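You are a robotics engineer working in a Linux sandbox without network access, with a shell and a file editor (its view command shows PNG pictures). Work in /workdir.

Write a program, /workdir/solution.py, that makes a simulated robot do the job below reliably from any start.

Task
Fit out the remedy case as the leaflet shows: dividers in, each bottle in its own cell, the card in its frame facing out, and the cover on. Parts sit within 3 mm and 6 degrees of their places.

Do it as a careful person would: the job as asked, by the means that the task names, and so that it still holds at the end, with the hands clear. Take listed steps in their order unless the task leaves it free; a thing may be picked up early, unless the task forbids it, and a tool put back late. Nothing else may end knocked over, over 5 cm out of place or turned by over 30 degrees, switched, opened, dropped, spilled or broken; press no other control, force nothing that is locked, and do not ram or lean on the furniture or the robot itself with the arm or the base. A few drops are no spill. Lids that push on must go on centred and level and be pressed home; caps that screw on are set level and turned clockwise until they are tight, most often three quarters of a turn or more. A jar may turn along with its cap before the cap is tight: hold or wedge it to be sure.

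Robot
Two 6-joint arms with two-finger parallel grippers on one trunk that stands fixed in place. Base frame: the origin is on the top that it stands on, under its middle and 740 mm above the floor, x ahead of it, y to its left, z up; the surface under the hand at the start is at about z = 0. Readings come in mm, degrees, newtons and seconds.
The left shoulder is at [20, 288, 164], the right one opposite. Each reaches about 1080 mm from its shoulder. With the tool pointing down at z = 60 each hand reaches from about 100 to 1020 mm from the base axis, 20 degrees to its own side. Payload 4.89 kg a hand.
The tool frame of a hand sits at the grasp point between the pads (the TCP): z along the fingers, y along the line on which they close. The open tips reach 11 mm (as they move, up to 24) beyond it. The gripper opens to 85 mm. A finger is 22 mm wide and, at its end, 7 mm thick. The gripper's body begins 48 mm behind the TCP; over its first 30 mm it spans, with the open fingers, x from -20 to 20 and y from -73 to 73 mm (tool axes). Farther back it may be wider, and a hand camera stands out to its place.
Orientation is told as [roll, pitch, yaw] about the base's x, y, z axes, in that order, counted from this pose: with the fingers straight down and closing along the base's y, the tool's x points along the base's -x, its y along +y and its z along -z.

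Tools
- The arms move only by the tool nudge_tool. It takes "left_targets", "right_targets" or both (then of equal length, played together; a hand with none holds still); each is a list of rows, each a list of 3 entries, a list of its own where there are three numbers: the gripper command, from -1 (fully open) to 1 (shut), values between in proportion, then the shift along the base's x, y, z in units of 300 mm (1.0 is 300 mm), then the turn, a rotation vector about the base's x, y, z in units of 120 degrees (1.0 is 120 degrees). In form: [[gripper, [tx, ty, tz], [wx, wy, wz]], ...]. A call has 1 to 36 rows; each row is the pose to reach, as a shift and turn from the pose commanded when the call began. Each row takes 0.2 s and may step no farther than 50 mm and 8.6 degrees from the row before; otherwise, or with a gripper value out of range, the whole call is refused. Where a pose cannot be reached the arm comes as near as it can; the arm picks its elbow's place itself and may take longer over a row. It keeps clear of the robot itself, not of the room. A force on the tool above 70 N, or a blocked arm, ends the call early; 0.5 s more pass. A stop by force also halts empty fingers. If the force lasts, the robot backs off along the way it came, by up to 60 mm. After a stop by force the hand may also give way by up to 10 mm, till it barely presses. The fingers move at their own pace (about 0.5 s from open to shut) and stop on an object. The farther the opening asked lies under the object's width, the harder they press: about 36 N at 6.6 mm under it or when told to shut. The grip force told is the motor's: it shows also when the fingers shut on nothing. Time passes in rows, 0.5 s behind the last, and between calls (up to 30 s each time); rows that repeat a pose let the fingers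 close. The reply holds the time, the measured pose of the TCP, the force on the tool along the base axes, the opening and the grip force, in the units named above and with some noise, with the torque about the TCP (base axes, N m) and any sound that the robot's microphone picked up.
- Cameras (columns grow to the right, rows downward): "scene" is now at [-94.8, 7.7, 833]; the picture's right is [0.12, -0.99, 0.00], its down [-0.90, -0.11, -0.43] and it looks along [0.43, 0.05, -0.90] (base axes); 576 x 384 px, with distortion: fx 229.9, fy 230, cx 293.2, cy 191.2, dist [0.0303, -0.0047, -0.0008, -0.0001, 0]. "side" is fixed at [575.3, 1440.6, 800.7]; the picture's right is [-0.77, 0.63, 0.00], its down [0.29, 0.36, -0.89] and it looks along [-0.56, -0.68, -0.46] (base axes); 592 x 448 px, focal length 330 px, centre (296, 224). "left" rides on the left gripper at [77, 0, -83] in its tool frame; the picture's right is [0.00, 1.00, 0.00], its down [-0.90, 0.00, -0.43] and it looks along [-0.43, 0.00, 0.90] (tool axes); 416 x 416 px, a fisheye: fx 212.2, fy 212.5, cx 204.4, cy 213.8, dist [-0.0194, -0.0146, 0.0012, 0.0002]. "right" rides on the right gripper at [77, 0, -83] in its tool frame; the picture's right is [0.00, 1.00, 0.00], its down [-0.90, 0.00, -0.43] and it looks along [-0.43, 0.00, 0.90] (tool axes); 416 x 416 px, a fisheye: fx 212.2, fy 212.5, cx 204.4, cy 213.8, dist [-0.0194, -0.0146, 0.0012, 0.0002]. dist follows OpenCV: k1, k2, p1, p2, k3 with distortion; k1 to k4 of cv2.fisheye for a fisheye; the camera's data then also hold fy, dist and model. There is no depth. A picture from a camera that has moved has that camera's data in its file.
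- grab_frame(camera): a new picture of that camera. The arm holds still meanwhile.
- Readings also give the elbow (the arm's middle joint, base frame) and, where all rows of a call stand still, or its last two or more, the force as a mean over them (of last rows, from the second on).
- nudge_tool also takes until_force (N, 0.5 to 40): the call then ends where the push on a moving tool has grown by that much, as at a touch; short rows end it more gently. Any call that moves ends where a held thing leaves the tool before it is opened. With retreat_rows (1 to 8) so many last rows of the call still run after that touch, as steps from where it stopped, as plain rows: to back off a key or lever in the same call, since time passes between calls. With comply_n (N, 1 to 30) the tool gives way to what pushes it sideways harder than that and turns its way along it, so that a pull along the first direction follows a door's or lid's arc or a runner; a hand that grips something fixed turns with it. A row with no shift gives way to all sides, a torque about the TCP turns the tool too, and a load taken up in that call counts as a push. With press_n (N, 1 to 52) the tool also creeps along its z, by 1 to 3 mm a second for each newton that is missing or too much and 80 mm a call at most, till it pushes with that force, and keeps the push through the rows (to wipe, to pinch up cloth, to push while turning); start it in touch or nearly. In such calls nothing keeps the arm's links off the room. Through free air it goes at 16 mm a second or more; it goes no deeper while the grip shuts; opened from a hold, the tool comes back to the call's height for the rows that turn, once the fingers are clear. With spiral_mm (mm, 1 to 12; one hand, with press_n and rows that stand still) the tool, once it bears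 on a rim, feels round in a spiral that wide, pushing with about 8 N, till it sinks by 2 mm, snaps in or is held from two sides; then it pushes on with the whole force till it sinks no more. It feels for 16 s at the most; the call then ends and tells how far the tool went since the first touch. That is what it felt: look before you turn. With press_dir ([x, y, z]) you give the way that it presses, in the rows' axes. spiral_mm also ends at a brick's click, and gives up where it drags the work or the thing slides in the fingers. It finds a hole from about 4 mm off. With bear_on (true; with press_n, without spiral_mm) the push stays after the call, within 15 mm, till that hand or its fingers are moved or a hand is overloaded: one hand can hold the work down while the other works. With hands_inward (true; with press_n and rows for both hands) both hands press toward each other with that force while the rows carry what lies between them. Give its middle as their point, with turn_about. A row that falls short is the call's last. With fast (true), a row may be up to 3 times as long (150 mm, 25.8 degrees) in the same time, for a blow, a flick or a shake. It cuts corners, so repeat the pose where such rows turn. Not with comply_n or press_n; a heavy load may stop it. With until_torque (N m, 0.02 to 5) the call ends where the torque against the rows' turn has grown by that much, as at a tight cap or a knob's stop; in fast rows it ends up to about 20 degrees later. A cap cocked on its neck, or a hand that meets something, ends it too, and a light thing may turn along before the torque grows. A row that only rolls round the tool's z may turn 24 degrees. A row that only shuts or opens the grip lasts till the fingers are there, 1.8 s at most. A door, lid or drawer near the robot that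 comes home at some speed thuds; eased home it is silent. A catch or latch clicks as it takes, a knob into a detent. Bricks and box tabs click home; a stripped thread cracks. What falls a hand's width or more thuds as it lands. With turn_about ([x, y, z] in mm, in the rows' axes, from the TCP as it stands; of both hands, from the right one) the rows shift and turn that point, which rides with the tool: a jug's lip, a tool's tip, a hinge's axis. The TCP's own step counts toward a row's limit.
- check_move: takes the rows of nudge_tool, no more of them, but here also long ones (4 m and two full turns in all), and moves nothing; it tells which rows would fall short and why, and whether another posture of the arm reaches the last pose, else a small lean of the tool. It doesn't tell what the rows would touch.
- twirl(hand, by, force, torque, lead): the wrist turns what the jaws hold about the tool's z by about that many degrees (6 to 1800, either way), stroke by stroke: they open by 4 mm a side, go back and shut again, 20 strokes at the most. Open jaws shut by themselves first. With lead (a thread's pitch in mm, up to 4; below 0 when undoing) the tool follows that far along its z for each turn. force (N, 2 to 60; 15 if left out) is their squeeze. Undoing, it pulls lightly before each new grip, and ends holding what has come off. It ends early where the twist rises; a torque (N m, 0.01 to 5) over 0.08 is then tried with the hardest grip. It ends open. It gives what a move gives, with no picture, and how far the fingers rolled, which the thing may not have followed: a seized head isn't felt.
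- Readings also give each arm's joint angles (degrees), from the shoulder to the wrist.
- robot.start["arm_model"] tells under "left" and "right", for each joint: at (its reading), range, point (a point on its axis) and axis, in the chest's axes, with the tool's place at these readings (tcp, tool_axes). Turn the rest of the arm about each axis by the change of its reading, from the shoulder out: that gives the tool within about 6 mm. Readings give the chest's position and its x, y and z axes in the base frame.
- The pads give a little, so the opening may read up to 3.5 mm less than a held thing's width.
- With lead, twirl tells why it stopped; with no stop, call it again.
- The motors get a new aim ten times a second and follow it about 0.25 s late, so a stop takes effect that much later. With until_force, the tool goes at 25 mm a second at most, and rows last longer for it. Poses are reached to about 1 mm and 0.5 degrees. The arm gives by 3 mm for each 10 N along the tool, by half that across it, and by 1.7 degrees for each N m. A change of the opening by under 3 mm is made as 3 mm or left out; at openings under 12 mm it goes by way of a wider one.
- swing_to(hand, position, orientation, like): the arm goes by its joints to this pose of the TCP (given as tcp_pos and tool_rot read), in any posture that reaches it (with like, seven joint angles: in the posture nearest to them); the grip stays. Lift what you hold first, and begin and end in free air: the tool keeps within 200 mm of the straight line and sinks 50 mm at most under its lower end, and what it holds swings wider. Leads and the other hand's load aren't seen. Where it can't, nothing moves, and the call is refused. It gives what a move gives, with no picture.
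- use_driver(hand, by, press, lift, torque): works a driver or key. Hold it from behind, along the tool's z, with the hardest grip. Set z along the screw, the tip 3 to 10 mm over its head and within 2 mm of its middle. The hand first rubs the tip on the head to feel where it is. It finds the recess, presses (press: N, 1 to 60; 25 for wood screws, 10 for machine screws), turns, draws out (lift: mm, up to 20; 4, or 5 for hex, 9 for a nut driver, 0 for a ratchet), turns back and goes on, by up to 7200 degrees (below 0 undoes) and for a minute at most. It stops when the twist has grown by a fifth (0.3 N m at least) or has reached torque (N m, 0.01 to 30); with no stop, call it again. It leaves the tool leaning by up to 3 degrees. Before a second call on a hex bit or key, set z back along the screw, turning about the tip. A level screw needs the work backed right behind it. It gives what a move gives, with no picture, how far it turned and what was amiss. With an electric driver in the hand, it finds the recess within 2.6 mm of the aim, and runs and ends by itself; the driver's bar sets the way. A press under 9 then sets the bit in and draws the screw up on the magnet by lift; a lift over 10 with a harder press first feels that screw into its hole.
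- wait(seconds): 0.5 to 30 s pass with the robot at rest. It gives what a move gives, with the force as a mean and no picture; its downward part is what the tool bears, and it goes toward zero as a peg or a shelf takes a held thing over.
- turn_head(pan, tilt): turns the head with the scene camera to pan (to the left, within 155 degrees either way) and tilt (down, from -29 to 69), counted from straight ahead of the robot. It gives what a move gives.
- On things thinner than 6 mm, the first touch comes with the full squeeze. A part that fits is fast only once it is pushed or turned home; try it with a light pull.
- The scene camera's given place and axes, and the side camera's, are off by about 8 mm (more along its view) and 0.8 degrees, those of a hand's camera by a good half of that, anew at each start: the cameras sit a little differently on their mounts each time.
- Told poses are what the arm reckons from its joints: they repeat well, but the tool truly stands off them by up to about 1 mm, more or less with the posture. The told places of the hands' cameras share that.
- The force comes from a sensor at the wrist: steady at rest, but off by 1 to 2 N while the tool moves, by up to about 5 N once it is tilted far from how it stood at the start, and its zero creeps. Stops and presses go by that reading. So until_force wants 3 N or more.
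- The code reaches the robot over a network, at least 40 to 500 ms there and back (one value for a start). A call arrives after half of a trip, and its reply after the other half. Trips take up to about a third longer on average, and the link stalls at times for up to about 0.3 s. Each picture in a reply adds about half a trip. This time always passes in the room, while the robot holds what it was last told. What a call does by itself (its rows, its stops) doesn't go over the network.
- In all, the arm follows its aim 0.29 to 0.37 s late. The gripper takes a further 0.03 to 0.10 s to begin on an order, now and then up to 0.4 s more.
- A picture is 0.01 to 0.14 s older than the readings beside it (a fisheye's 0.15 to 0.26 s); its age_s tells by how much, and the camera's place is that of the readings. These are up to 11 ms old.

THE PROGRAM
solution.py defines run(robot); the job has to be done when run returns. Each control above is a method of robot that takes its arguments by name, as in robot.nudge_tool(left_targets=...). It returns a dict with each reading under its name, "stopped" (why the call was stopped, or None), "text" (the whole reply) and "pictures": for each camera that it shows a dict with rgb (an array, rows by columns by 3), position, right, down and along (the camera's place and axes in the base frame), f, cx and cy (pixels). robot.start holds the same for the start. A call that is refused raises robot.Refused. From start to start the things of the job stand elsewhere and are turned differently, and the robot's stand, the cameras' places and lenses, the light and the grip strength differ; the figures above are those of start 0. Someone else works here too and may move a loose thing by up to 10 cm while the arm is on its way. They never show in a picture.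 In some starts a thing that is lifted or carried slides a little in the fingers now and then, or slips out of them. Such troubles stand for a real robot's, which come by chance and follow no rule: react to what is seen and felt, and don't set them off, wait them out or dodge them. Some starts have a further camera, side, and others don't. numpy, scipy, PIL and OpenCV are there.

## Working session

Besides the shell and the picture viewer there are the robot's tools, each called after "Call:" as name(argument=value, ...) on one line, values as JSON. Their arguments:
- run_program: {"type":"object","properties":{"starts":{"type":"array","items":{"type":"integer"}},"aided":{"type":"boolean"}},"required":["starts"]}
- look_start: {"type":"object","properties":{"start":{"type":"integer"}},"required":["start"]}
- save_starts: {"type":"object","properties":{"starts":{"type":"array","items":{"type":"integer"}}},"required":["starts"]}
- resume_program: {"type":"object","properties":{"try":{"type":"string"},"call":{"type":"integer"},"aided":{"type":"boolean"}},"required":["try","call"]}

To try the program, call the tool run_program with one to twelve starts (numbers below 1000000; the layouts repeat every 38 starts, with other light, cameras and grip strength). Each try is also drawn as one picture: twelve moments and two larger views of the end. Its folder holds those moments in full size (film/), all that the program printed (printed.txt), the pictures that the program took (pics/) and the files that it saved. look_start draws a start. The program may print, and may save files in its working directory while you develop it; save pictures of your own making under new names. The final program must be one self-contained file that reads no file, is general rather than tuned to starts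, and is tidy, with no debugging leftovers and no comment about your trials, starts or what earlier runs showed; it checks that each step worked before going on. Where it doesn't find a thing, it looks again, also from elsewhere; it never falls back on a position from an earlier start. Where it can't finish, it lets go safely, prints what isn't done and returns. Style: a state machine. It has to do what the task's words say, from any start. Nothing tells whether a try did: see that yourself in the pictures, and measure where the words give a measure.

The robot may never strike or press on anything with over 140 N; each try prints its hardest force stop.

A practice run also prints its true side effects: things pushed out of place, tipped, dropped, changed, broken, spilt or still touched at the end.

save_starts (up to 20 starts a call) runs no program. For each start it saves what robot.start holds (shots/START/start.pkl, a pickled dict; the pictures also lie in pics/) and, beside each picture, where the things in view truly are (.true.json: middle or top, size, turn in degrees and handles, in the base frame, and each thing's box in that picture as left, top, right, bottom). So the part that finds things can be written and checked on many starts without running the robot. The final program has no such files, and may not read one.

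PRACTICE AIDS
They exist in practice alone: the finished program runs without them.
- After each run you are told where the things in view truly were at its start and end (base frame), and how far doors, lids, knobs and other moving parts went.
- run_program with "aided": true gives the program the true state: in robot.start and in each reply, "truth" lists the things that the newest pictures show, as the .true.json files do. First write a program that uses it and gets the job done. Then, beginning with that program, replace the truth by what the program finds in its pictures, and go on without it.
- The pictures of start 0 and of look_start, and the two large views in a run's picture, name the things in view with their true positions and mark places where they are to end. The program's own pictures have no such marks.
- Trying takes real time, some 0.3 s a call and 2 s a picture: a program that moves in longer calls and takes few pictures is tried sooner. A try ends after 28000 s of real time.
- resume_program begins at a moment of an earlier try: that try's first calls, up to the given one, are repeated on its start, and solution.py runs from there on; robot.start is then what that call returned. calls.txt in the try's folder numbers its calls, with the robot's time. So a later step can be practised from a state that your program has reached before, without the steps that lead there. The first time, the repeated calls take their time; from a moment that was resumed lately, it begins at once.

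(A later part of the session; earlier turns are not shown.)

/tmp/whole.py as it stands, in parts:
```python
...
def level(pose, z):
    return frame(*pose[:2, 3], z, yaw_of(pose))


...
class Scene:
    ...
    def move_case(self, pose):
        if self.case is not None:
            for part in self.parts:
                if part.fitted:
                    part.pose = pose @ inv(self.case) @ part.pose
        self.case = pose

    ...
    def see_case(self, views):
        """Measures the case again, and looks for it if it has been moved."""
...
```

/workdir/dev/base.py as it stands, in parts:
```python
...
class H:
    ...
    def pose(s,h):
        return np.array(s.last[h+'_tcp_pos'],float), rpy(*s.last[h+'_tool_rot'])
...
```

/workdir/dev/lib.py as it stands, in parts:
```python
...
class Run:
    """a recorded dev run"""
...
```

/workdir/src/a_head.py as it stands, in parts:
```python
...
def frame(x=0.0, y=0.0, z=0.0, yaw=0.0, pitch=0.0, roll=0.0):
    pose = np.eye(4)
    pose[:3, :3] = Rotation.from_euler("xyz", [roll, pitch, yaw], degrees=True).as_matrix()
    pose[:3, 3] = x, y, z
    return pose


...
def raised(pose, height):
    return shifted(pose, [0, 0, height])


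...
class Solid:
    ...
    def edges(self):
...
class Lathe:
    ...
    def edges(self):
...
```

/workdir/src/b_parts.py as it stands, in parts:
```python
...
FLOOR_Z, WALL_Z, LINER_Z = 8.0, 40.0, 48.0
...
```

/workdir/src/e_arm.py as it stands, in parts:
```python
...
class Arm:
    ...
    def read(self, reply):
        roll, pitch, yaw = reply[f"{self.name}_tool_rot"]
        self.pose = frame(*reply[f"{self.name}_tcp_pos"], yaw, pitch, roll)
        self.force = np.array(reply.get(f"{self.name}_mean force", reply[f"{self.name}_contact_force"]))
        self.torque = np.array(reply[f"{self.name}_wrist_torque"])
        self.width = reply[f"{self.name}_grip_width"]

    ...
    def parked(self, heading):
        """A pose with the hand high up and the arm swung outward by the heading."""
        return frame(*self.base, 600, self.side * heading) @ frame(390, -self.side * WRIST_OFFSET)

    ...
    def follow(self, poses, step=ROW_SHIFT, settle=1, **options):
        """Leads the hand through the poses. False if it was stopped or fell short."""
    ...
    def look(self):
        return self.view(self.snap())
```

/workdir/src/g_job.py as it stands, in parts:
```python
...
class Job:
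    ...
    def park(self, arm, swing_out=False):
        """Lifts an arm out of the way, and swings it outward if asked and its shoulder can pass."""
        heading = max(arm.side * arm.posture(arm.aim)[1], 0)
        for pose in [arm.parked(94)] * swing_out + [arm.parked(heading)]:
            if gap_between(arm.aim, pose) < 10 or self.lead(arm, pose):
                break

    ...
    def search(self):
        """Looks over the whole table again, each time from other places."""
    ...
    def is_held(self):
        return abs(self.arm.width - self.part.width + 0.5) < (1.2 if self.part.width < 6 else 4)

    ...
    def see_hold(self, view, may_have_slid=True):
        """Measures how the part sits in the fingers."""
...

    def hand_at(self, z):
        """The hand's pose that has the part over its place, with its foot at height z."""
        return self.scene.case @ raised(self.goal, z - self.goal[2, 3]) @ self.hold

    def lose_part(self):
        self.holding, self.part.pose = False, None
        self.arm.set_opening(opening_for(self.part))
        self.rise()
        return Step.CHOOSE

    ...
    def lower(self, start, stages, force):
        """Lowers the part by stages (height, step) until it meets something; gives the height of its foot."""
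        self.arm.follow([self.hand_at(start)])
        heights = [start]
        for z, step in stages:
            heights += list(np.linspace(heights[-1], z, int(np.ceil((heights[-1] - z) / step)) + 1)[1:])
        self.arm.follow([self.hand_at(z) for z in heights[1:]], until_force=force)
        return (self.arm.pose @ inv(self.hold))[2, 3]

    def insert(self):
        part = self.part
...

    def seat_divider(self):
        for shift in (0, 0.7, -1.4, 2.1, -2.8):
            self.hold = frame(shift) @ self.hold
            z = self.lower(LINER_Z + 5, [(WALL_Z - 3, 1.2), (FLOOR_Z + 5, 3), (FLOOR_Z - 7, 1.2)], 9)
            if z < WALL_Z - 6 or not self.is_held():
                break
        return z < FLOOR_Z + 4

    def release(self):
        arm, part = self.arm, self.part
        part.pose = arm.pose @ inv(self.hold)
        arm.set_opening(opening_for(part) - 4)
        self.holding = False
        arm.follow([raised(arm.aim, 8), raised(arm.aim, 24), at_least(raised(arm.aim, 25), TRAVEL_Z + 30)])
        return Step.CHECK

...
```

```bash
cd /workdir; cat dev/build.py dev/tail.py dev/lib.py dev/log.py
```

```text
"""build.py clean | dev [stop=NAME] [resume=RUN:CALL] [code=...]"""
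import glob,sys,pickle
src=''.join(open(f).read() for f in sorted(glob.glob('/workdir/src/[a-y]_*.py')))
if sys.argv[1]!='clean':
    opts=''
    for a in sys.argv[2:]:
        k,v=a.split('=',1)
        if k=='stop': opts+=f'STOP_AFTER = {v!r}\n'
        if k=='code': opts+=open(v).read()+'\n'
        if k=='resume':
            run,call=v.split(':'); rec,states=pickle.load(open(f'/workdir/runs/{run}/rec.pkl','rb'))
            st=[s for s in states if s[0]==int(call)][-1]; print('resume at',st[:2])
            opts+=f'RESUME = {st!r}\nRESUME_START = { {k:v for k,v in rec[0][2].items() if k in ("arm_model","chest position","chest axes")}!r}\n'
    src+=open('/workdir/dev/tail.py').read().replace('#OPTIONS',opts)
open('/workdir/solution.py','w').write(src)
compile(src,'solution.py','exec')


# ======================================================== development only
import pickle, sys, time, traceback
_LOG = open("log.txt", "w")
_REC = []
def _log(*a):
    _LOG.write(" ".join(str(x) for x in a) + "\n"); _LOG.flush()
def _six(T):
    if T is None: return None
    return np.round(np.r_[T[:3, 3], Rotation.from_matrix(T[:3, :3]).as_euler("xyz", degrees=True)], 1).tolist()
class _Spy:
    def __init__(s, robot):
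        s.r, s.start, s.Refused, s.n, s.job, s.truth = robot, robot.start, robot.Refused, 0, None, {}
        _REC.append(("start", {}, {k: v for k, v in robot.start.items() if k != "pictures"}))
    def __getattr__(s, name):
        def call(**kw):
            s.n += 1
            try:
                reply = getattr(s.r, name)(**kw)
            except s.r.Refused as e:
                _log("  #%d %s REFUSED %s" % (s.n, name, e)); _REC.append((name, kw, None)); raise
            lean = {k: v for k, v in reply.items() if k != "pictures"}
            if reply.get("pictures"):
                lean["pictures"] = {c: {k: v for k, v in p.items() if k != "rgb"} for c, p in reply["pictures"].items()}
                for c, p in reply["pictures"].items():
                    cv2.imwrite("p%04d.png" % s.n, np.ascontiguousarray(p["rgb"][..., ::-1]))
            _REC.append((name, kw, lean))
            h = "left" if "left_targets" in kw else "right"
            if name == "nudge_tool":
                extra = {k: v for k, v in kw.items() if "targets" not in k}
                _log("  #%d %.0fs %s rows %d %s pos %s rot %s F %s T %s w %s %s" % (s.n, reply["time_s"], h[0], len(kw[h + "_targets"]), extra or "", reply[h + "_tcp_pos"], reply[h + "_tool_rot"],
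                     reply[h + "_contact_force"], reply[h + "_wrist_torque"], reply[h + "_grip_width"], ("STOP " + reply["stopped"]) if reply["stopped"] else ""),
                     *["%s=%s" % (k, v) for k, v in reply.items() if "sound" in k or "heard" in k or "micro" in k])
            elif name == "check_move":
                if any("short" in k for k in reply): _log("  #%d check fails: %s" % (s.n, reply["text"][:300].replace("\n", " ")))
            else:
                _log("  #%d %s" % (s.n, name))
            if name == "grab_frame" and "truth" in reply and s.job and s.job.holding:
                a = s.job.arm; near = min(reply["truth"], key=lambda t: norm(apply(a.pose, [0, 0, -30]) - t["centre"]))
                _log("     held", near["name"][:14], np.round(apply(inv(a.pose), near["centre"]), 1).tolist(), "tilt", near["tilt"])
            if "truth" in reply:
                for i, t in enumerate(reply["truth"]):
                    if "divider" in t["name"]: continue
                    old = s.truth.get(t["name"])
                    own = s.job and s.job.holding and norm(s.job.arm.pose[:2, 3] - t["centre"][:2]) < 40 and t["centre"][2] > 30 and "case" not in t["name"]
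                    if old and not own and norm(np.subtract(old["centre"], t["centre"])) > 1.8:
                        _log("     TRUTH %s %s yaw %s -> %s yaw %s tilt %s" % (t["name"], old["centre"], old["yaw"], t["centre"], t["yaw"], t["tilt"]))
                    s.truth[t["name"]] = t
            return reply
        return call
_fit_model = fit_model
def fit_model(views, models, pose, *a, **k):
    fit = _fit_model(views, models, pose, *a, **k)
    f = sys._getframe(1)
    while f.f_code.co_name in ("<listcomp>", "best_fit", "fit_case", "<genexpr>"): f = f.f_back
    _log("     fit %s q %.2f n %d at %s moved %s" % (f.f_code.co_name, fit.quality, fit.count, _six(fit.pose), _six(inv(pose) @ fit.pose)))
    return fit
def _trace(name):
    inner = getattr(Job, name)
    def outer(self):
        t = time.process_time()
        _log("%s %s" % (name.upper(), self.part.name if self.part and name != "choose" else ""))
        _STATES.append((self.arm.robot.n, name, pickle.dumps(_state(self))))
        step = inner(self)
        if time.process_time() - t > 6: _log("     cpu %.1f" % (time.process_time() - t))
        if name == "check" and STOP_AFTER and self.part.name == STOP_AFTER: return Step.DONE
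        return step
    setattr(Job, name, outer)
_STATES = []
def _state(job):
    sc = job.scene
    return dict(parts=[{k: v for k, v in vars(p).items() if k not in ("looks", "body", "boxes")} for p in sc.parts],
                scene={k: v for k, v in vars(sc).items() if k not in ("parts", "card", "cover")},
                arms=[{k: v for k, v in vars(a).items() if k != "robot"} for a in job.arms], arm=job.arms.index(job.arm),
                part=sc.parts.index(job.part) if job.part else None,
                job={k: v for k, v in vars(job).items() if k not in ("arms", "arm", "scene", "part")})
def _restore(job, st):
    for p, d in zip(job.scene.parts, st["parts"]): vars(p).update({k: v for k, v in d.items() if k in ("pose", "fitted", "tries", "in_rack") or k not in vars(p)})
    vars(job.scene).update(st["scene"])
    for a, d in zip(job.arms, st["arms"]): vars(a).update(d)
    job.arm = job.arms[st["arm"]]; job.part = job.scene.parts[st["part"]] if st["part"] is not None else None
    vars(job).update(st["job"])
for _s in Step:
    if _s is not Step.DONE: _trace(_s.name.lower())
STOP_AFTER = None
RESUME = None
#OPTIONS
def run(robot):
    t0 = time.time(); job = None
    if RESUME:
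        n, name, blob = RESUME
        robot.start.update({k: v for k, v in RESUME_START.items() if k not in robot.start})
    spy = _Spy(robot)
    try:
        job = spy.job = Job(spy)
        if RESUME:
            spy.n = n; _restore(job, pickle.loads(blob)); step = Step[name.upper()]
            while step is not Step.DONE: step = getattr(job, step.name.lower())()
        else:
            job.run()
    except Exception:
        _log(traceback.format_exc()); print(traceback.format_exc()[-600:])
    pickle.dump((_REC, _STATES), open("rec.pkl", "wb"))
    print("calls", spy.n, "real %.0f cpu %.0f" % (time.time() - t0, time.process_time()), "tries", "".join(str(min(p.tries, 9)) for p in job.scene.parts))
import glob,pickle,sys,time,json,os
import numpy as np
np.set_printoptions(precision=2,suppress=True,linewidth=200)
_src=''.join(open(f).read() for f in sorted(glob.glob('/workdir/src/[a-y]_*.py')))
open('/tmp/whole.py','w').write(_src); sys.path.insert(0,'/tmp')
from whole import *
from PIL import Image
def load(f): return pickle.load(open(f,'rb'))
def save(im,f): Image.fromarray(np.ascontiguousarray(np.clip(im,0,255).astype(np.uint8))).save(f)
def tile(ims,cols):
    ims=[i if i.ndim==3 else np.dstack([i]*3) for i in ims]
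    h=max(i.shape[0] for i in ims); w=max(i.shape[1] for i in ims)
    M=np.zeros((h*((len(ims)+cols-1)//cols),w*cols,3),np.uint8)
    for j,i in enumerate(ims): M[(j//cols)*h:(j//cols)*h+i.shape[0],(j%cols)*w:(j%cols)*w+i.shape[1]]=np.clip(i,0,255)
    return M
def campose(d):
    c=np.eye(4); u,_,vt=np.linalg.svd(np.array([d['right'],d['down'],d['along']],float).T); c[:3,:3]=u@vt; c[:3,3]=d['position']; return c
def dataview(s,n,mount=None):
    m=load(f'/workdir/runs/008_start{s}/meta.pkl'); d=load(f'/workdir/runs/008_start{s}/{n}.pkl')
    h,(p,R),o=m['reads'][n]; tool=np.eye(4); tool[:3,:3]=R@np.diag([-1.,1,-1]); tool[:3,3]=p
    bias=np.mean([np.array(load(f'/workdir/runs/008_start{s}/{k}.pkl')['position'])-r[1][0]-r[1][1]@[77,0,-82.6] for k,r in m['reads'].items() if r[0]==h],0)
    c=shifted(campose(d),-bias)
    return View(d,c if mount is None else c@mount,[(finger_screen(o),tool)],np.mean([np.median(load(f'/workdir/runs/008_start{s}/{n[0]}_s{i}.pkl')['rgb'][40:220,90:326].reshape(-1,3),0) for i in (0,1)],0))
def truth(s): return load(f'/workdir/runs/008_start{s}/meta.pkl')['truth']
def truecase(s):
    t=truth(s)[0]; return frame(*t['centre'][:2],0,t['yaw'])@frame(0,4)
def xyy(T): return np.array([T[0,3],T[1,3],yaw_of(T)])
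def six(T): return np.r_[T[:3,3],Rotation.from_matrix(T[:3,:3]).as_rotvec(degrees=True)]
def overlay(v,solid,pose,k=4,size=None,pad=14):
    pts,found,n,st=match_edges(v,solid,pose,2)
    im=cv2.resize(v.rgb,None,fx=k,fy=k,interpolation=cv2.INTER_CUBIC); im=np.clip(im*(200/np.percentile(im,99)),0,255).astype(np.uint8)
    px=v.project(apply(pose,pts))
    for p,q,s in zip(px,found,st):
        ok=s>0.03 and norm(p-q)<1
        cv2.circle(im,tuple(np.round((p+0.5)*k-0.5).astype(int)),1,(0,255,255) if ok else (255,0,255),-1)
    c=v.project(pose[None,:3,3]) if not len(px) else px
    a=np.maximum((c.min(0)-pad)*k,0).astype(int); b=((c.max(0)+pad)*k).astype(int)
    return np.rot90(im[a[1]:b[1],a[0]:b[0]],2)
STARTS=[1,3,5,14,16,20,22,23,24,35]
import whole
class Run:
    """a recorded dev run"""
    def __init__(s,name):
        s.dir=f'/workdir/runs/{name}'; s.rec,s.states=load(s.dir+'/rec.pkl')
    def state(s,n): return pickle.loads([x for x in s.states if x[0]<n][-1][2])
    def after(s,n): return pickle.loads([x for x in s.states if x[0]>=n][0][2])
    def rgb(s,n): return cv2.imread(s.dir+'/p%04d.png'%n)[...,::-1]
    def job(s,n,after=False):
        """the job as at the state in which call n was made, with the arms' readings of then"""
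        class R: start=s.rec[0][2]; Refused=Exception
        job=Job(R()); st=s.after(n) if after else s.state(n)
        for p,d in zip(job.scene.parts,st['parts']): vars(p).update({k:v for k,v in d.items() if k in ('pose','fitted','tries','in_rack')})
        vars(job.scene).update(st['scene'])
        for a,d in zip(job.arms,st['arms']): vars(a).update(d)
        job.arm=job.arms[st['arm']]; job.part=job.scene.parts[st['part']] if st['part'] is not None else None
        vars(job).update(st['job'])
        last=[r for r in s.rec[:n+1] if r[2] and 'left_tcp_pos' in r[2]][-1][2]
        for a in job.arms: a.read(last); a.aim=a.pose
        return job
    def view(s,n,job=None):
        job=job or s.job(n); cam=s.rec[n][1]['camera']; arm=job.arms[cam=='right']
        if arm.table_colour is None:
            st=s.after(n)['arms'][cam=='right']; arm.table_colour,arm.mount,arm.camera_offsets=st['table_colour'],st['mount'],st['camera_offsets']
        pic=dict(s.rec[n][2]['pictures'][cam],rgb=s.rgb(n))
        class R:
            def grab_frame(self,camera): return {'pictures':{cam:pic}}
        arm.robot=R(); return arm.look()
    def truth(s,n): return [r for r in s.rec[:n+1] if r[2] and 'truth' in r[2]][-1][2]['truth']
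def big(rgb,k=2): return np.rot90(cv2.resize(np.ascontiguousarray(rgb),None,fx=k,fy=k,interpolation=cv2.INTER_CUBIC),2)
"""log.py RUN [from] [to] [regex]: a run's log without repeats"""
import sys,re
lines=open(f'/workdir/runs/{sys.argv[1]}/log.txt').read().split('\n')
a=int(sys.argv[2]) if len(sys.argv)>2 else 0; b=int(sys.argv[3]) if len(sys.argv)>3 else 10**6
pat=sys.argv[4] if len(sys.argv)>4 else '.'
n=0; fails=0
for l in lines:
    m=re.match(r'\s+#(\d+)',l)
    if m: n=int(m.group(1))
    if not a<=n<=b or not re.search(pat,l): continue
    if 'check fails' in l:
        fails+=1
        if fails>2: continue
        l=l[:170]
    elif fails>2: print('  (%d failed checks)'%fails); fails=0
    else: fails=0
    if 'grab_frame' in l and pat=='.': l=l.split()[0]+' pic'
    print(re.sub(r'\.0\b','',l.replace(', ',',').replace("{'until_force': ","uf").strip())[:230])
```

```bash
cd /workdir; python3 - <<'E'
p='src/g_job.py'; s=open(p).read()
s=s.replace("""        for pose in [arm.parked(94)] * swing_out + [arm.parked(heading)]:
            if gap_between""","""        for pose in map(arm.parked, (94, heading) if swing_out else (heading,)):
            if gap_between""")
open(p,'w').write(s)
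E
python3 dev/build.py dev; cat > /tmp/t.py <<'E'
import sys; sys.path.insert(0,'/workdir/dev')
from lib import *
for s in (0,3,5,14,22,36):
    r=Run(f'013_start{s}')
    n=len(r.rec)-1
    job=r.job(n+1)
    tr={}
    for x in r.rec:
        if x[2] and 'truth' in x[2]:
            for t in x[2]['truth']: tr[t['name']]=t
    out=[]
    for p in job.scene.parts:
        if p.is_bottle:
            if p.pose is None: out.append(p.name+':None'); continue
            t=min(tr.values(),key=lambda t:norm(np.array(t['centre'][:2])-p.pose[:2,3]))
            out.append('%s %.0f'%(t['name'][:5],norm(np.array(t['centre'][:2])-p.pose[:2,3])))
    print(s,out, job.scene.cover.pose is not None, job.scene.rack is not None)
E
python3 /tmp/t.py
```

```text
0 ['yarro 4', 'arnic 2', 'valer 1', 'nettl 2', 'sage  1', 'chamo 2', 'hawth 3', 'junip 3', 'skull 4', 'fenne 3', 'arnic 69', 'chamo 112'] True True
3 ['yarro 1', 'arnic 1', 'valer 2', 'nettl 1', 'sage  2', 'chamo 2', 'hawth 1', 'junip 2', 'skull 1', 'fenne 1', 'fenne 81', 'valer 103'] True True
5 ['yarro 1', 'arnic 2', 'valer 1', 'nettl 0', 'sage  2', 'chamo 1', 'hawth 1', 'junip 1', 'skull 1', 'fenne 0', 'hawth 63', 'yarro 134'] True True
14 ['yarro 2', 'arnic 1', 'valer 2', 'nettl 1', 'sage  1', 'chamo 2', 'hawth 3', 'junip 1', 'skull 1', 'fenne 2', 'hawth 77', 'yarro 71'] True True
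22 ['yarro 3', 'arnic 0', 'valer 1', 'nettl 1', 'sage  1', 'chamo 2', 'hawth 3', 'junip 4', 'skull 1', 'fenne 1', 'junip 113', 'arnic 136'] True True
36 ['yarro 3', 'arnic 1', 'valer 2', 'nettl 2', 'sage  1', 'chamo 1', 'hawth 2', 'junip 1', 'skull 1', 'fenne 1', 'hawth 68', 'nettl 75'] True True
```

Call:
run_program(starts=[0,5], aided=true)

```text
start 0: the program ran to its end; ended at 170 s after 88 calls; force stops 0; side effects: case long1 is still touched; picture: runs/014_start0/film.png
truly, at the start (base frame, mm): walnut remedy case middle [257.0, 46.0, 24.0], turned -86.0 degrees; long divider middle [299.0, 280.0, 22.0], turned -90.0 degrees; long divider middle [335.0, 280.0, 22.0], turned -90.0 degrees; short divider middle [191.0, 279.0, 22.0], turned -90.0 degrees; short divider middle [227.0, 279.0, 22.0], turned -90.0 degrees; short divider middle [263.0, 280.0, 22.0], turned -90.0 degrees; yarrow dropper bottle middle [176.0, -314.0, 52.0], turned 82.0 degrees; arnica dropper bottle middle [269.0, -102.0, 52.0], turned -89.0 degrees; valerian dropper bottle middle [247.0, -320.0, 52.0], turned 103.0 degrees; nettle dropper bottle middle [476.0, -310.0, 52.0], turned 32.0 degrees; sage spray bottle middle [351.0, -317.0, 47.0], turned 90.0 degrees; chamomile spray bottle middle [106.0, 67.0, 47.0], turned 80.0 degrees; hawthorn spray bottle middle [109.0, -131.0, 47.0], turned 107.0 degrees; juniper spray bottle middle [392.0, -110.0, 47.0], turned -91.0 degrees; skullcap pill bottle middle [335.0, -108.0, 35.0], turned 81.0 degrees; fennel pill bottle middle [96.0, -238.0, 35.0], turned -179.0 degrees
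truly, at the end (base frame, mm): walnut remedy case middle [258.0, 45.0, 24.0], turned -86.0 degrees; long divider middle [299.0, 280.0, 22.0], turned -90.0 degrees; long divider middle [284.0, 42.0, 40.0], turned -86.0 degrees; short divider middle [191.0, 279.0, 22.0], turned -90.0 degrees; short divider middle [227.0, 279.0, 22.0], turned -90.0 degrees; short divider middle [263.0, 280.0, 22.0], turned -90.0 degrees; yarrow dropper bottle middle [176.0, -314.0, 52.0], turned 82.0 degrees; arnica dropper bottle middle [269.0, -102.0, 52.0], turned -89.0 degrees; valerian dropper bottle middle [247.0, -320.0, 52.0], turned 103.0 degrees; nettle dropper bottle middle [476.0, -310.0, 52.0], turned 32.0 degrees; sage spray bottle middle [351.0, -317.0, 47.0], turned 90.0 degrees; chamomile spray bottle middle [106.0, 67.0, 47.0], turned 80.0 degrees; hawthorn spray bottle middle [109.0, -131.0, 47.0], turned 107.0 degrees; juniper spray bottle middle [392.0, -110.0, 47.0], turned -91.0 degrees; skullcap pill bottle middle [335.0, -108.0, 35.0], turned 81.0 degrees; fennel pill bottle middle [96.0, -238.0, 35.0], turned -179.0 degrees
Not done: long divider 1, long divider 2, short divider 1, short divider 2, short divider 3, red dropper bottle, yellow dropper bottle, blue dropper bottle, green dropper bottle, green spray bottle, yellow spray bottle, red spray bottle, blue spray bottle, blue pill bottle, green pill bottle, yellow pill bottle, red pill bottle, card, cover
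calls 88 real 219 cpu 31 tries 5000000000000000000

start 5: the program ran to its end; ended at 146 s after 75 calls; force stops 0; side effects: case long1 is still touched; picture: runs/014_start5/film.png
truly, at the start (base frame, mm): walnut remedy case middle [230.0, 67.0, 24.0], turned 76.0 degrees; long divider middle [475.0, 261.0, 22.0], turned -110.0 degrees; long divider middle [509.0, 249.0, 22.0], turned -110.0 degrees; short divider middle [374.0, 298.0, 22.0], turned -110.0 degrees; short divider middle [408.0, 286.0, 22.0], turned -110.0 degrees; short divider middle [442.0, 273.0, 22.0], turned -110.0 degrees; yarrow dropper bottle middle [486.0, -151.0, 52.0], turned 78.0 degrees; arnica dropper bottle middle [119.0, -88.0, 52.0], turned -101.0 degrees; valerian dropper bottle middle [245.0, -221.0, 52.0], turned -56.0 degrees; nettle dropper bottle middle [239.0, -110.0, 52.0], turned 104.0 degrees; sage spray bottle middle [378.0, -276.0, 47.0], turned -10.0 degrees; chamomile spray bottle middle [429.0, -140.0, 47.0], turned -79.0 degrees; hawthorn spray bottle middle [279.0, -302.0, 47.0], turned -89.0 degrees; juniper spray bottle middle [315.0, -80.0, 47.0], turned -4.0 degrees; skullcap pill bottle middle [380.0, -39.0, 35.0], turned -12.0 degrees; fennel pill bottle middle [318.0, -194.0, 35.0], turned 145.0 degrees
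truly, at the end (base frame, mm): walnut remedy case middle [232.0, 75.0, 24.0], turned 77.0 degrees; long divider middle [475.0, 261.0, 22.0], turned -110.0 degrees; long divider middle [208.0, 86.0, 79.0], turned -104.0 degrees; short divider middle [374.0, 298.0, 22.0], turned -110.0 degrees; short divider middle [408.0, 286.0, 22.0], turned -110.0 degrees; short divider middle [442.0, 273.0, 22.0], turned -110.0 degrees; yarrow dropper bottle middle [486.0, -151.0, 52.0], turned 78.0 degrees; arnica dropper bottle middle [119.0, -88.0, 52.0], turned -101.0 degrees; valerian dropper bottle middle [245.0, -221.0, 52.0], turned -56.0 degrees; nettle dropper bottle middle [239.0, -110.0, 52.0], turned 104.0 degrees; sage spray bottle middle [378.0, -276.0, 47.0], turned -10.0 degrees; chamomile spray bottle middle [429.0, -140.0, 47.0], turned -79.0 degrees; hawthorn spray bottle middle [279.0, -302.0, 47.0], turned -89.0 degrees; juniper spray bottle middle [315.0, -80.0, 47.0], turned -4.0 degrees; skullcap pill bottle middle [380.0, -39.0, 35.0], turned -12.0 degrees; fennel pill bottle middle [318.0, -194.0, 35.0], turned 145.0 degrees
Not done: long divider 1, long divider 2, short divider 1, short divider 2, short divider 3, red dropper bottle, yellow dropper bottle, blue dropper bottle, green dropper bottle, green spray bottle, yellow spray bottle, red spray bottle, blue spray bottle, blue pill bottle, green pill bottle, yellow pill bottle, red pill bottle, card, cover
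calls 75 real 189 cpu 38 tries 2000000000000000000
```

```bash
cd /workdir; python3 dev/log.py 014_start0 48 | grep -v "fit see_rack" | cut -c1-200 | head -90
```

```text
#48 pic
fit calibrate q 0.95 n 1752 at [260.9,46,0,0,0,-85.9] moved [1.3,-0.2,0,0,0,0.5]
fit calibrate q 0.95 n 1751 at [260.9,46,0,0,0,-85.9] moved [-0,-0,0,0,0,-0]
fit calibrate q 0.89 n 1754 at [260.8,46,0,0,0,94.1] moved [0,0,0,0,0,-0]
fit find_cover q 0.46 n 2222 at [443.2,44.6,0,0,0,84.4] moved [-0.5,0,0,0,0,-2.6]
fit find_cover q 0.46 n 2230 at [443.2,44.6,0,0,0,84.4] moved [-0.4,-0,0,0,0,3.4]
fit find_cover q 0.46 n 2227 at [443.2,44.6,0,0,0,84.4] moved [-0.5,-0,0,0,0,0.4]
cpu 28.7
CHOOSE
APPROACH long divider 1
#50 99s l rows 23  pos [335.2,278.9,159.9] rot [-0.2,0,-89.6] F [0.1,-0.7,-0.3] T [0.09,0,0] w 85.1
#51 101s l rows 3  pos [335.2,278.9,159.8] rot [-0.2,0,-90] F [0.2,-0.6,-0.2] T [0.09,0.01,0] w 21.2
#52 pic
fit see_part q 0.97 n 110 at [334.6,280.2,6,0,0,-90] moved [-0.4,0.1,0,0,0,-0]
GRASP long divider 1
#53 103s l rows 5  pos [334.1,280.2,69.9] rot [-0.2,0,-90] F [0.3,0.1,-0.1] T [-0.01,0.04,0.01] w 21.2
#54 105s l rows 6 uf6} pos [334.9,280.5,47.1] rot [0,0,-90] F [-0.3,-0.3,0.2] T [0.05,-0.04,0.01] w 21.2
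#55 107s l rows 3  pos [334.9,280.5,47.1] rot [0,0,-90] F [0,-0.5,0.3] T [0.07,-0.01,0.02] w 3.9
#56 pic
held long divider [0.5,0.1,-25.1] tilt 0
fit see_hold q 0.88 n 114 at [334.7,280.8,6,0,0,-90.3] moved [-0.3,-0.2,0,0,0,-0.3]
CARRY long divider 1
#57 109s l rows 3  pos [334.4,280.4,86.9] rot [0,0,-90] F [0.2,-0.1,-0.9] T [0.02,0.02,0] w 3.9
#59 112s l rows 12  pos [284.3,33.3,105.4] rot [-0.2,-0.1,-85.9] F [-0.3,-0.5,0] T [0.07,-0.05,0.01] w 3.9
#60 pic
held long divider [0.2,-0.2,-25.4] tilt 0
fit see_hold q 0.88 n 114 at [283.7,34.1,65,-0.2,0.1,-86.3] moved [-0.6,-0.2,0.7,-0,0.2,-0.1]
fit see_case q 0.86 n 516 at [260.7,46.2,0,0,0,-85.8] moved [-0.2,-0.1,0,0,0,0]
INSERT long divider 1
#61 114s l rows 2  pos [283.4,46.8,93.9] rot [0.4,0,-85.4] F [0,-0.5,-0.1] T [0.07,-0.02,0.01] w 3.9
#62 119s l rows 33 uf9} pos [283.6,47.6,66.5] rot [0.3,-0.4,-85.6] F [0.5,-0.1,-0.4] T [0.04,0.01,-0.03] w 3.9 STOP stopped in row 20 (left hand): the force on the tool changed by as much as was asked
CARRY long divider 1
#63 120s l rows 3  pos [283.1,47.4,107.1] rot [-0.2,0,-85.5] F [-0.3,-0.2,-1] T [0.02,-0.04,-0.01] w 3.9
#65 122s l rows 6  pos [284.6,32.6,104.4] rot [0.2,-0.4,-85.5] F [0.1,-0.2,0] T [0.02,0.01,0.01] w 3.9
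#66 pic
held long divider [0.5,0.3,-25.4] tilt 9
fit see_hold q 0.78 n 110 at [283.9,35.5,67.5,0.2,-0.6,-86] moved [-2.3,-0.2,3.5,0,-0.4,-0.1]
fit see_case q 0.87 n 497 at [261.3,45,0,0,0,-86.1] moved [1.2,0.4,0,0,0,-0.3]
INSERT long divider 1
#67 124s l rows 2  pos [284.2,43.4,89.4] rot [0.1,0.1,-85.5] F [-0.5,-0.6,-0.5] T [0.09,-0.09,0.01] w 3.9
#68 129s l rows 33 uf9} pos [284.2,43.6,65.1] rot [0.1,-0.3,-85.6] F [-0.4,-0.3,1] T [0.07,-0.03,-0.03] w 3.9 STOP stopped in row 20 (left hand): the force on the tool changed by as much as was asked;
CARRY long divider 1
#69 130s l rows 3  pos [283.9,43.5,104.5] rot [0.2,0.1,-85.6] F [0.1,-0.4,-0.8] T [0.05,0.01,0] w 3.9
#71 133s l rows 6  pos [285.1,28.8,100.6] rot [-0.1,0.3,-85.6] F [-0.3,-0.2,-0.2] T [0.03,-0.05,0.01] w 3.9
#72 pic
held long divider [0.9,-0.1,-24.6] tilt 10
fit see_hold q 0.83 n 110 at [284.3,33.5,63.4,-0.1,-0,-86.2] moved [-1.4,0.2,-0.3,0,-0.2,-0]
fit see_case q 0.86 n 498 at [261.3,45.2,0,0,0,-86.1] moved [-0.2,0.1,0,0,0,0]
INSERT long divider 1
#73 135s l rows 2  pos [283.9,41.8,90.6] rot [-0.1,0.3,-85.6] F [0,-1.3,-0.3] T [0.18,-0.01,0.01] w 3.9
#74 139s l rows 33 uf9} pos [283.6,41.6,65.3] rot [-0.1,0,-85.6] F [0.5,-0.2,0.9] T [0.02,0.03,0.01] w 3.9 STOP stopped in row 20 (left hand): the force on the tool changed by as much as was asked; th
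CARRY long divider 1
#75 141s l rows 3  pos [283.9,41.4,105.1] rot [-0.1,0.5,-85.6] F [0,-0.1,-0.6] T [0.01,0.01,-0.01] w 3.9
#77 143s l rows 6  pos [285.7,28.1,101.2] rot [0.2,0.7,-85.6] F [-0.4,-0.3,-0.1] T [0.03,-0.06,0] w 3.9
#78 pic
held long divider [1.4,0.1,-25.2] tilt 10
fit see_hold q 0.82 n 106 at [285.3,33.4,66.5,0.2,0,-86.1] moved [-0.3,0.3,2.4,-0,-0.4,0]
fit see_case q 0.87 n 509 at [261.5,45.1,0,0,0,-86.1] moved [0,0.2,0,0,0,0]
INSERT long divider 1
#79 145s l rows 2  pos [284.3,41.8,87.4] rot [0.2,0.7,-85.6] F [-0.1,-0.8,0.2] T [0.11,-0.02,0.01] w 3.9
#80 149s l rows 33 uf9} pos [284.2,41.7,69.5] rot [0.2,0.4,-85.6] F [-0.2,-0.7,0.9] T [0.1,-0.07,0] w 3.9 STOP stopped in row 18 (left hand): the force on the tool changed by as much as was asked; the
#81 150s l rows 2  pos [284.2,40.6,87.4] rot [-0.1,1.3,-85.3] F [-0.3,0.2,-0.7] T [-0.03,-0.05,-0.01] w 3.9
#82 154s l rows 33 uf9} pos [284,40.3,73.1] rot [0,0.5,-85.8] F [0.6,-0.4,1.4] T [0.07,-0.07,-0.01] w 3.9 STOP stopped in row 16 (left hand): the force on the tool changed by as much as was asked; the
#83 156s l rows 2  pos [283.4,42.5,87.6] rot [0,0.5,-85.3] F [-0.5,-0.1,-1] T [0.01,-0.08,-0.02] w 3.9
#84 160s l rows 33 uf9} pos [283.5,42.6,73.1] rot [0.1,0.6,-85.3] F [1.1,-0.2,0.7] T [0,0.09,0.01] w 3.9 STOP stopped in row 16 (left hand): the force on the tool changed by as much as was asked; the 
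#85 161s l rows 2  pos [284,39.6,87.6] rot [0,0.6,-85.8] F [-0.3,-0.8,-0.9] T [0.13,-0.05,0.01] w 3.9
#86 165s l rows 33 uf9} pos [284.5,39.4,73.1] rot [0,0.7,-85.7] F [-0.1,-0.2,1.1] T [0.07,-0.03,-0.02] w 3.9 STOP stopped in row 16 (left hand): the force on the tool changed by as much as was asked; 
#87 166s l rows 2  pos [283.9,42.7,87.7] rot [0,0.7,-85.7] F [-0.2,-0.9,-0.9] T [0.13,-0.05,-0.01] w 3.9
#88 170s l rows 33 uf9} pos [283.9,42.5,72.9] rot [0,0.9,-85.6] F [0.2,-1,0.7] T [0.1,-0.04,0.02] w 3.9 STOP stopped in row 17 (left hand): the force on the tool changed by as much as was asked; the c
GIVE_UP long divider 1
FINISH long divider 1
```

```bash
cd /workdir; python3 dev/log.py 014_start5 56 | grep -v "fit see_rack" | cut -c1-200 | head -60
```

```text
#56 pic
held long divider [0.4,0.4,-25] tilt 0
fit see_hold q 0.71 n 176 at [510.7,248.3,6,0.2,0,-110.1] moved [-0,0.4,0,0,0,-0]
CARRY long divider 1
#57 118s l rows 3  pos [509.9,248.3,87] rot [-0.2,0,69.9] F [0.6,1.2,-0.4] T [-0.18,0.09,-0.02] w 4
#59 122s l rows 14  pos [208.2,86.6,105.1] rot [0.1,0.1,75.8] F [0.3,0.7,0.2] T [-0.1,0.07,0] w 4
#60 pic
held long divider [1.1,1.5,-26.1] tilt 0
fit see_hold q 0.69 n 174 at [208.3,86,63.4,-0.1,-0.3,-104.4] moved [0.5,-0.1,-0.7,0,-0.2,-0.2]
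fit see_case q 0.93 n 518 at [227.1,67.5,0,0,0,75.9] moved [0.1,-0.3,0,0,0,-0]
INSERT long divider 1
#61 125s l rows 2  pos [205.8,73.5,94.6] rot [0,-0.3,75.8] F [0.7,0.8,0.1] T [-0.11,0.13,0] w 4
#62 130s l rows 33 uf9} pos [205.5,72.4,67.8] rot [0.1,0,75.9] F [0.7,0.2,-1.3] T [-0.16,0.13,0.01] w 4 STOP stopped in row 20 (left hand): the force on the tool changed by as much as was asked; the c
CARRY long divider 1
#63 131s l rows 3  pos [205.6,73.5,108.4] rot [0.2,-0.2,75.9] F [0.9,0.4,-2.8] T [-0.04,0.19,-0.01] w 4
TRUTH walnut remedy case [229,68,24] yaw 76 -> [230,70,64] yaw 76 tilt 2
#65 134s l rows 6  pos [208.6,86.9,105.9] rot [-0.2,-0.4,76.4] F [0.8,0.5,-2.2] T [-0.07,0.19,0.03] w 4
TRUTH walnut remedy case [230,69,63] yaw 76 -> [233,83,61] yaw 77 tilt 2
#66 pic
held long divider [1.7,1.2,-26.9] tilt 7
fit see_hold q 0.64 n 162 at [209.4,88.3,65.9,0.2,0.4,-103.6] moved [-1.7,-0,1.7,0,0.2,0.2]
fit see_case q 0.12 n 525 at [226.4,64.2,0,0,0,76.4] moved [-3.4,-0.1,0,0,0,0.6]
fit see_case q 0.35 n 520 at [228.6,56.9,0,0,0,166.7] moved [1.2,0.7,0,0,0,1.7]
fit see_case q 0.26 n 486 at [211.7,83.3,0,0,0,76.6] moved [-1.2,-2,0,0,0,-1.4]
fit see_case q 0.22 n 355 at [267.8,73,0,0,0,81.2] moved [0.8,-0.2,0,0,0,0.2]
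#68 138s l rows 4  pos [208.9,85.5,104.1] rot [0.1,0.1,75.9] F [0.4,0.9,-1.8] T [-0.12,0.14,0.02] w 4
TRUTH walnut remedy case [233,83,60] yaw 77 -> [233,81,58] yaw 76 tilt 2
#69 pic
held long divider [1.3,1.2,-26.1] tilt 7
fit see_hold q 0.67 n 166 at [209.6,86.7,65.6,-0.1,-0.1,-104] moved [-0.1,0.2,1.5,0,0,0.1]
fit see_case q 0.09 n 506 at [227.8,66.7,0,0,0,76] moved [-0.6,-1,0,0,0,0.1]
fit see_case q 0.30 n 519 at [226.4,55.8,0,0,0,166.3] moved [0.9,1,0,0,0,1.3]
fit see_case q 0.34 n 317 at [270.4,68.3,0,0,0,76.3] moved [1.1,2.5,0,0,0,1.3]
fit see_case q 0.19 n 392 at [367.4,34.3,0,0,0,85.2] moved [2.6,0.4,0,0,0,1.2]
#71 142s l rows 4  pos [208.7,85.4,103.3] rot [0.1,0.1,75.9] F [0.4,1.3,-2] T [-0.17,0.15,0.01] w 4
#72 pic
held long divider [1.4,1,-26.3] tilt 7
fit see_hold q 0.68 n 166 at [209.6,86.6,63.2,-0.1,0,-104] moved [-0,0.2,-1.6,-0,0.1,-0]
fit see_case q 0.12 n 514 at [228.3,66.7,0,0,0,76] moved [-0.5,-1.5,0,0,0,0.1]
fit see_case q 0.37 n 518 at [224.8,57.1,0,0,0,166.2] moved [2.8,0.3,0,0,0,1.2]
fit see_case q 0.40 n 437 at [278.1,65.3,0,0,0,76.1] moved [0.2,-5.7,0,0,0,1.1]
fit see_case q 0.19 n 379 at [367.3,34.5,0,0,0,86.7] moved [2.8,0.5,0,0,0,2.7]
#74 146s l rows 4  pos [208.7,84.2,105.2] rot [-0.1,0.1,76] F [0.3,1.4,0.6] T [-0.19,0.09,-0.03] w 4
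TRUTH walnut remedy case [233,81,56] yaw 76 -> [234,74,34] yaw 77 tilt 4
#75 pic
held long divider [1.6,1.2,-26.2] tilt 7
TRUTH walnut remedy case [234,74,34] yaw 77 -> [232,75,24] yaw 77 tilt 0
fit see_hold q 0.61 n 164 at [209.1,85.6,65.4,0.1,-0.1,-104.2] moved [-0.1,-0.7,0.3,0,-0.1,-0.3]
fit see_case q 0.47 n 508 at [229.1,70.7,0,0,0,76.5] moved [3.6,-1.2,0,0,0,0.7]
fit see_case q 0.76 n 458 at [229.4,75.3,0,0,0,76.9] moved [-0.7,0.5,0,0,0,-1.1]
fit see_case q 0.41 n 560 at [245.6,48.9,0,0,0,-13.2] moved [1,-1.8,0,0,0,-1.2]
fit see_case q 0.23 n 349 at [270,63.4,0,0,0,74.3] moved [-0.8,2.4,0,0,0,2.3]
GIVE_UP long divider 1
FINISH long divider 1
```

```bash
cd /workdir; python3 - <<'E'
p='src/g_job.py'; s=open(p).read()
a=s.index("    def hand_at(self, z):"); b=s.index("    def lose_part(self):")
s=s[:a]+'''    def hand_at(self, z, along=0.0, across=0.0, pitch=0.0):
        """The hand's pose that has the part over its place, with the middle of its foot at height z."""
        return self.scene.case @ self.goal @ frame(along, across, z - self.goal[2, 3], pitch=pitch) @ self.hold

    def foot_z(self):
        return (self.arm.pose @ inv(self.hold))[2, 3]

'''+s[b:]
s=s.replace("        return (self.arm.pose @ inv(self.hold))[2, 3]\n\n    def insert","        return self.foot_z()\n\n    def insert")
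a=s.index("    def seat_divider(self):"); b=s.index("    def release(self):")
s=s[:a]+'''    def level_divider(self):
        """Presses the divider on the liner beside its slots, which sets it level at a known height."""
        arm, scene = self.arm, self.scene
        arm.follow([self.hand_at(LINER_Z + 12, across=9)])
        arm.follow([self.hand_at(LINER_Z - 12, across=9)], 1.5, until_force=14)
        if abs(self.foot_z() - LINER_Z) > 9 or not self.is_held():
            return False
        arm.follow([raised(arm.aim, -4)], 2, 2, until_force=35)
        self.hold = inv(level(arm.pose @ inv(self.hold), LINER_Z)) @ arm.pose
        arm.follow([self.hand_at(LINER_Z + 5, across=9)])
        arm.follow([self.hand_at(LINER_Z + 5)])
        view = arm.look()
        return self.see_hold(view, may_have_slid=False) and scene.see_case([view])

    def sway_down(self, stages, sway, force):
        """Eases a flat part down between its guides, swaying across so that it drops into them.

        Each stage gives its rows, the heights of the part's two ends and its shift along its length.
        """
        length = np.ptp(self.part.body.edges[0][:, 0])
        table = np.array(stages, float)
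        marks = np.cumsum(table[:, 0])
        poses = []
        for row in range(int(marks[-1]) + 1):
            first, second, along = (np.interp(row, marks, column) for column in table.T[1:])
            across = sway * np.sin(row * np.pi / 4)
            poses.append(self.hand_at((first + second) / 2, along, across, np.degrees((second - first) / length)))
        self.arm.follow(poses[:1])
        return self.arm.follow(poses[1:], settle=2, until_force=force)

    def seat_divider(self):
        """Dips one end below the wall's top and pushes it against the wall, so that the other end clears."""
        if not self.level_divider():
            return False
        free = self.arm.force[2]
        stages = [(0, 50, 55, -1.5), (12, 46, 51, -1.5), (12, 42, 45.5, -1.5), (12, 36.5, 43, -1.5),
                  (4, 36, 43, 1.8), (16, 35, 35, 2.6)]
        if not self.sway_down(stages, 1.5, 8) or self.arm.force[2] - free > 2.5:
            return False
        self.scene.move_case(self.scene.case @ self.goal @ frame(2.1) @ inv(self.goal))
        for _ in range(3):
            z = self.foot_z()
            self.sway_down([(0, z + 1, z + 1, 0), (24, FLOOR_Z - 6, FLOOR_Z - 6, 0)], 0.6, 14)
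            if self.foot_z() < FLOOR_Z + 2:
                return True
        return False

'''+s[b:]
open(p,'w').write(s)
E
cat > dev/sumry.py <<'E'
"""sumry.py RUN...: one line a part"""
import sys,re
for run in sys.argv[1:]:
    print('==',run); cur=None; out=[]
    n=0
    for l in open(f'/workdir/runs/{run}/log.txt'):
        m=re.match(r'\s+#(\d+)',l)
        if m: n=int(m.group(1))
        m=re.match(r'([A-Z_]+) ?(.*)',l)
        if m and m.group(1)!='CHOOSE':
            if m.group(2)!=cur: cur=m.group(2); out.append('\n%s #%d:'%(''.join(w[:3] for w in cur.split()[:3] if w!='bottle'),n))
            out.append(' '+m.group(1)[:2])
        elif 'STOP' in l: out.append('(%s)'%re.search(r'pos \[[^,]*,[^,]*, ([^\]]*)\]',l).group(1))
        elif 'TRUTH' in l and 'case' not in l:
            m=re.search(r'TRUTH (\w+).*?\[(.*?)\].*?\[(.*?)\].*tilt (.*)',l); a,b=eval(m.group(2)),eval(m.group(3))
            if a[2]<53 and b[2]<53: out.append(' <%s %d,%d t%s>'%(m.group(1),b[0]-a[0],b[1]-a[1],m.group(4)))
        elif 'Error' in l or 'REFUSED' in l: out.append(' !'+l.strip()[:100])
    print(''.join(out).strip())
E
python3 dev/build.py dev
```

```text
(no output)
```

Call:
run_program(starts=[0,5], aided=true)

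```text
start 0: the program ran to its end; ended at 203 s after 106 calls; force stops 0; side effects: case long0 is still touched; picture: runs/015_start0/film.png
truly, at the start (base frame, mm): walnut remedy case middle [257.0, 46.0, 24.0], turned -86.0 degrees; long divider middle [299.0, 280.0, 22.0], turned -90.0 degrees; long divider middle [335.0, 280.0, 22.0], turned -90.0 degrees; short divider middle [191.0, 279.0, 22.0], turned -90.0 degrees; short divider middle [227.0, 279.0, 22.0], turned -90.0 degrees; short divider middle [263.0, 280.0, 22.0], turned -90.0 degrees; yarrow dropper bottle middle [176.0, -314.0, 52.0], turned 82.0 degrees; arnica dropper bottle middle [269.0, -102.0, 52.0], turned -89.0 degrees; valerian dropper bottle middle [247.0, -320.0, 52.0], turned 103.0 degrees; nettle dropper bottle middle [476.0, -310.0, 52.0], turned 32.0 degrees; sage spray bottle middle [351.0, -317.0, 47.0], turned 90.0 degrees; chamomile spray bottle middle [106.0, 67.0, 47.0], turned 80.0 degrees; hawthorn spray bottle middle [109.0, -131.0, 47.0], turned 107.0 degrees; juniper spray bottle middle [392.0, -110.0, 47.0], turned -91.0 degrees; skullcap pill bottle middle [335.0, -108.0, 35.0], turned 81.0 degrees; fennel pill bottle middle [96.0, -238.0, 35.0], turned -179.0 degrees
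truly, at the end (base frame, mm): walnut remedy case middle [258.0, 45.0, 24.0], turned -86.0 degrees; long divider middle [249.0, 38.0, 46.0], turned -85.0 degrees; long divider middle [283.0, 47.0, 24.0], turned -86.0 degrees; short divider middle [190.0, 279.0, 22.0], turned -90.0 degrees; short divider middle [226.0, 279.0, 22.0], turned -90.0 degrees; short divider middle [262.0, 280.0, 22.0], turned -90.0 degrees; yarrow dropper bottle middle [176.0, -314.0, 52.0], turned 82.0 degrees; arnica dropper bottle middle [269.0, -102.0, 52.0], turned -89.0 degrees; valerian dropper bottle middle [247.0, -320.0, 52.0], turned 103.0 degrees; nettle dropper bottle middle [476.0, -310.0, 52.0], turned 32.0 degrees; sage spray bottle middle [351.0, -317.0, 47.0], turned 90.0 degrees; chamomile spray bottle middle [106.0, 67.0, 47.0], turned 80.0 degrees; hawthorn spray bottle middle [109.0, -131.0, 47.0], turned 107.0 degrees; juniper spray bottle middle [392.0, -110.0, 47.0], turned -91.0 degrees; skullcap pill bottle middle [335.0, -108.0, 35.0], turned 81.0 degrees; fennel pill bottle middle [96.0, -238.0, 35.0], turned -179.0 degrees
Not done: long divider 2, short divider 1, short divider 2, short divider 3, red dropper bottle, yellow dropper bottle, blue dropper bottle, green dropper bottle, green spray bottle, yellow spray bottle, red spray bottle, blue spray bottle, blue pill bottle, green pill bottle, yellow pill bottle, red pill bottle, card, cover
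calls 106 real 295 cpu 36 tries 1500000000000000000

start 5: the program ran to its end; ended at 920 s after 502 calls; force stops 0; side effects: case card is still touched; picture: runs/015_start5/film.png
truly, at the start (base frame, mm): walnut remedy case middle [230.0, 67.0, 24.0], turned 76.0 degrees; long divider middle [475.0, 261.0, 22.0], turned -110.0 degrees; long divider middle [509.0, 249.0, 22.0], turned -110.0 degrees; short divider middle [374.0, 298.0, 22.0], turned -110.0 degrees; short divider middle [408.0, 286.0, 22.0], turned -110.0 degrees; short divider middle [442.0, 273.0, 22.0], turned -110.0 degrees; yarrow dropper bottle middle [486.0, -151.0, 52.0], turned 78.0 degrees; arnica dropper bottle middle [119.0, -88.0, 52.0], turned -101.0 degrees; valerian dropper bottle middle [245.0, -221.0, 52.0], turned -56.0 degrees; nettle dropper bottle middle [239.0, -110.0, 52.0], turned 104.0 degrees; sage spray bottle middle [378.0, -276.0, 47.0], turned -10.0 degrees; chamomile spray bottle middle [429.0, -140.0, 47.0], turned -79.0 degrees; hawthorn spray bottle middle [279.0, -302.0, 47.0], turned -89.0 degrees; juniper spray bottle middle [315.0, -80.0, 47.0], turned -4.0 degrees; skullcap pill bottle middle [380.0, -39.0, 35.0], turned -12.0 degrees; fennel pill bottle middle [318.0, -194.0, 35.0], turned 145.0 degrees
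truly, at the end (base frame, mm): walnut remedy case middle [223.0, 66.0, 24.0], turned 76.0 degrees; long divider middle [240.0, 62.0, 24.0], turned -104.0 degrees; long divider middle [198.0, 73.0, 24.0], turned -104.0 degrees; short divider middle [208.0, 25.0, 24.0], turned 166.0 degrees; short divider middle [230.0, 110.0, 24.0], turned 166.0 degrees; short divider middle [219.0, 67.0, 24.0], turned 166.0 degrees; yarrow dropper bottle middle [161.0, 13.0, 60.0], turned 64.0 degrees; arnica dropper bottle middle [171.0, 55.0, 60.0], turned -101.0 degrees; valerian dropper bottle middle [181.0, 99.0, 60.0], turned -70.0 degrees; nettle dropper bottle middle [193.0, 142.0, 60.0], turned 90.0 degrees; sage spray bottle middle [203.0, 2.0, 55.0], turned 4.0 degrees; chamomile spray bottle middle [214.0, 46.0, 55.0], turned -4.0 degrees; hawthorn spray bottle middle [225.0, 88.0, 55.0], turned -163.0 degrees; juniper spray bottle middle [235.0, 130.0, 55.0], turned -19.0 degrees; skullcap pill bottle middle [245.0, -7.0, 43.0], turned -11.0 degrees; fennel pill bottle middle [255.0, 35.0, 43.0], turned 145.0 degrees
Not done: card, cover
calls 502 real 1740 cpu 81 tries 1111111111111111320
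```

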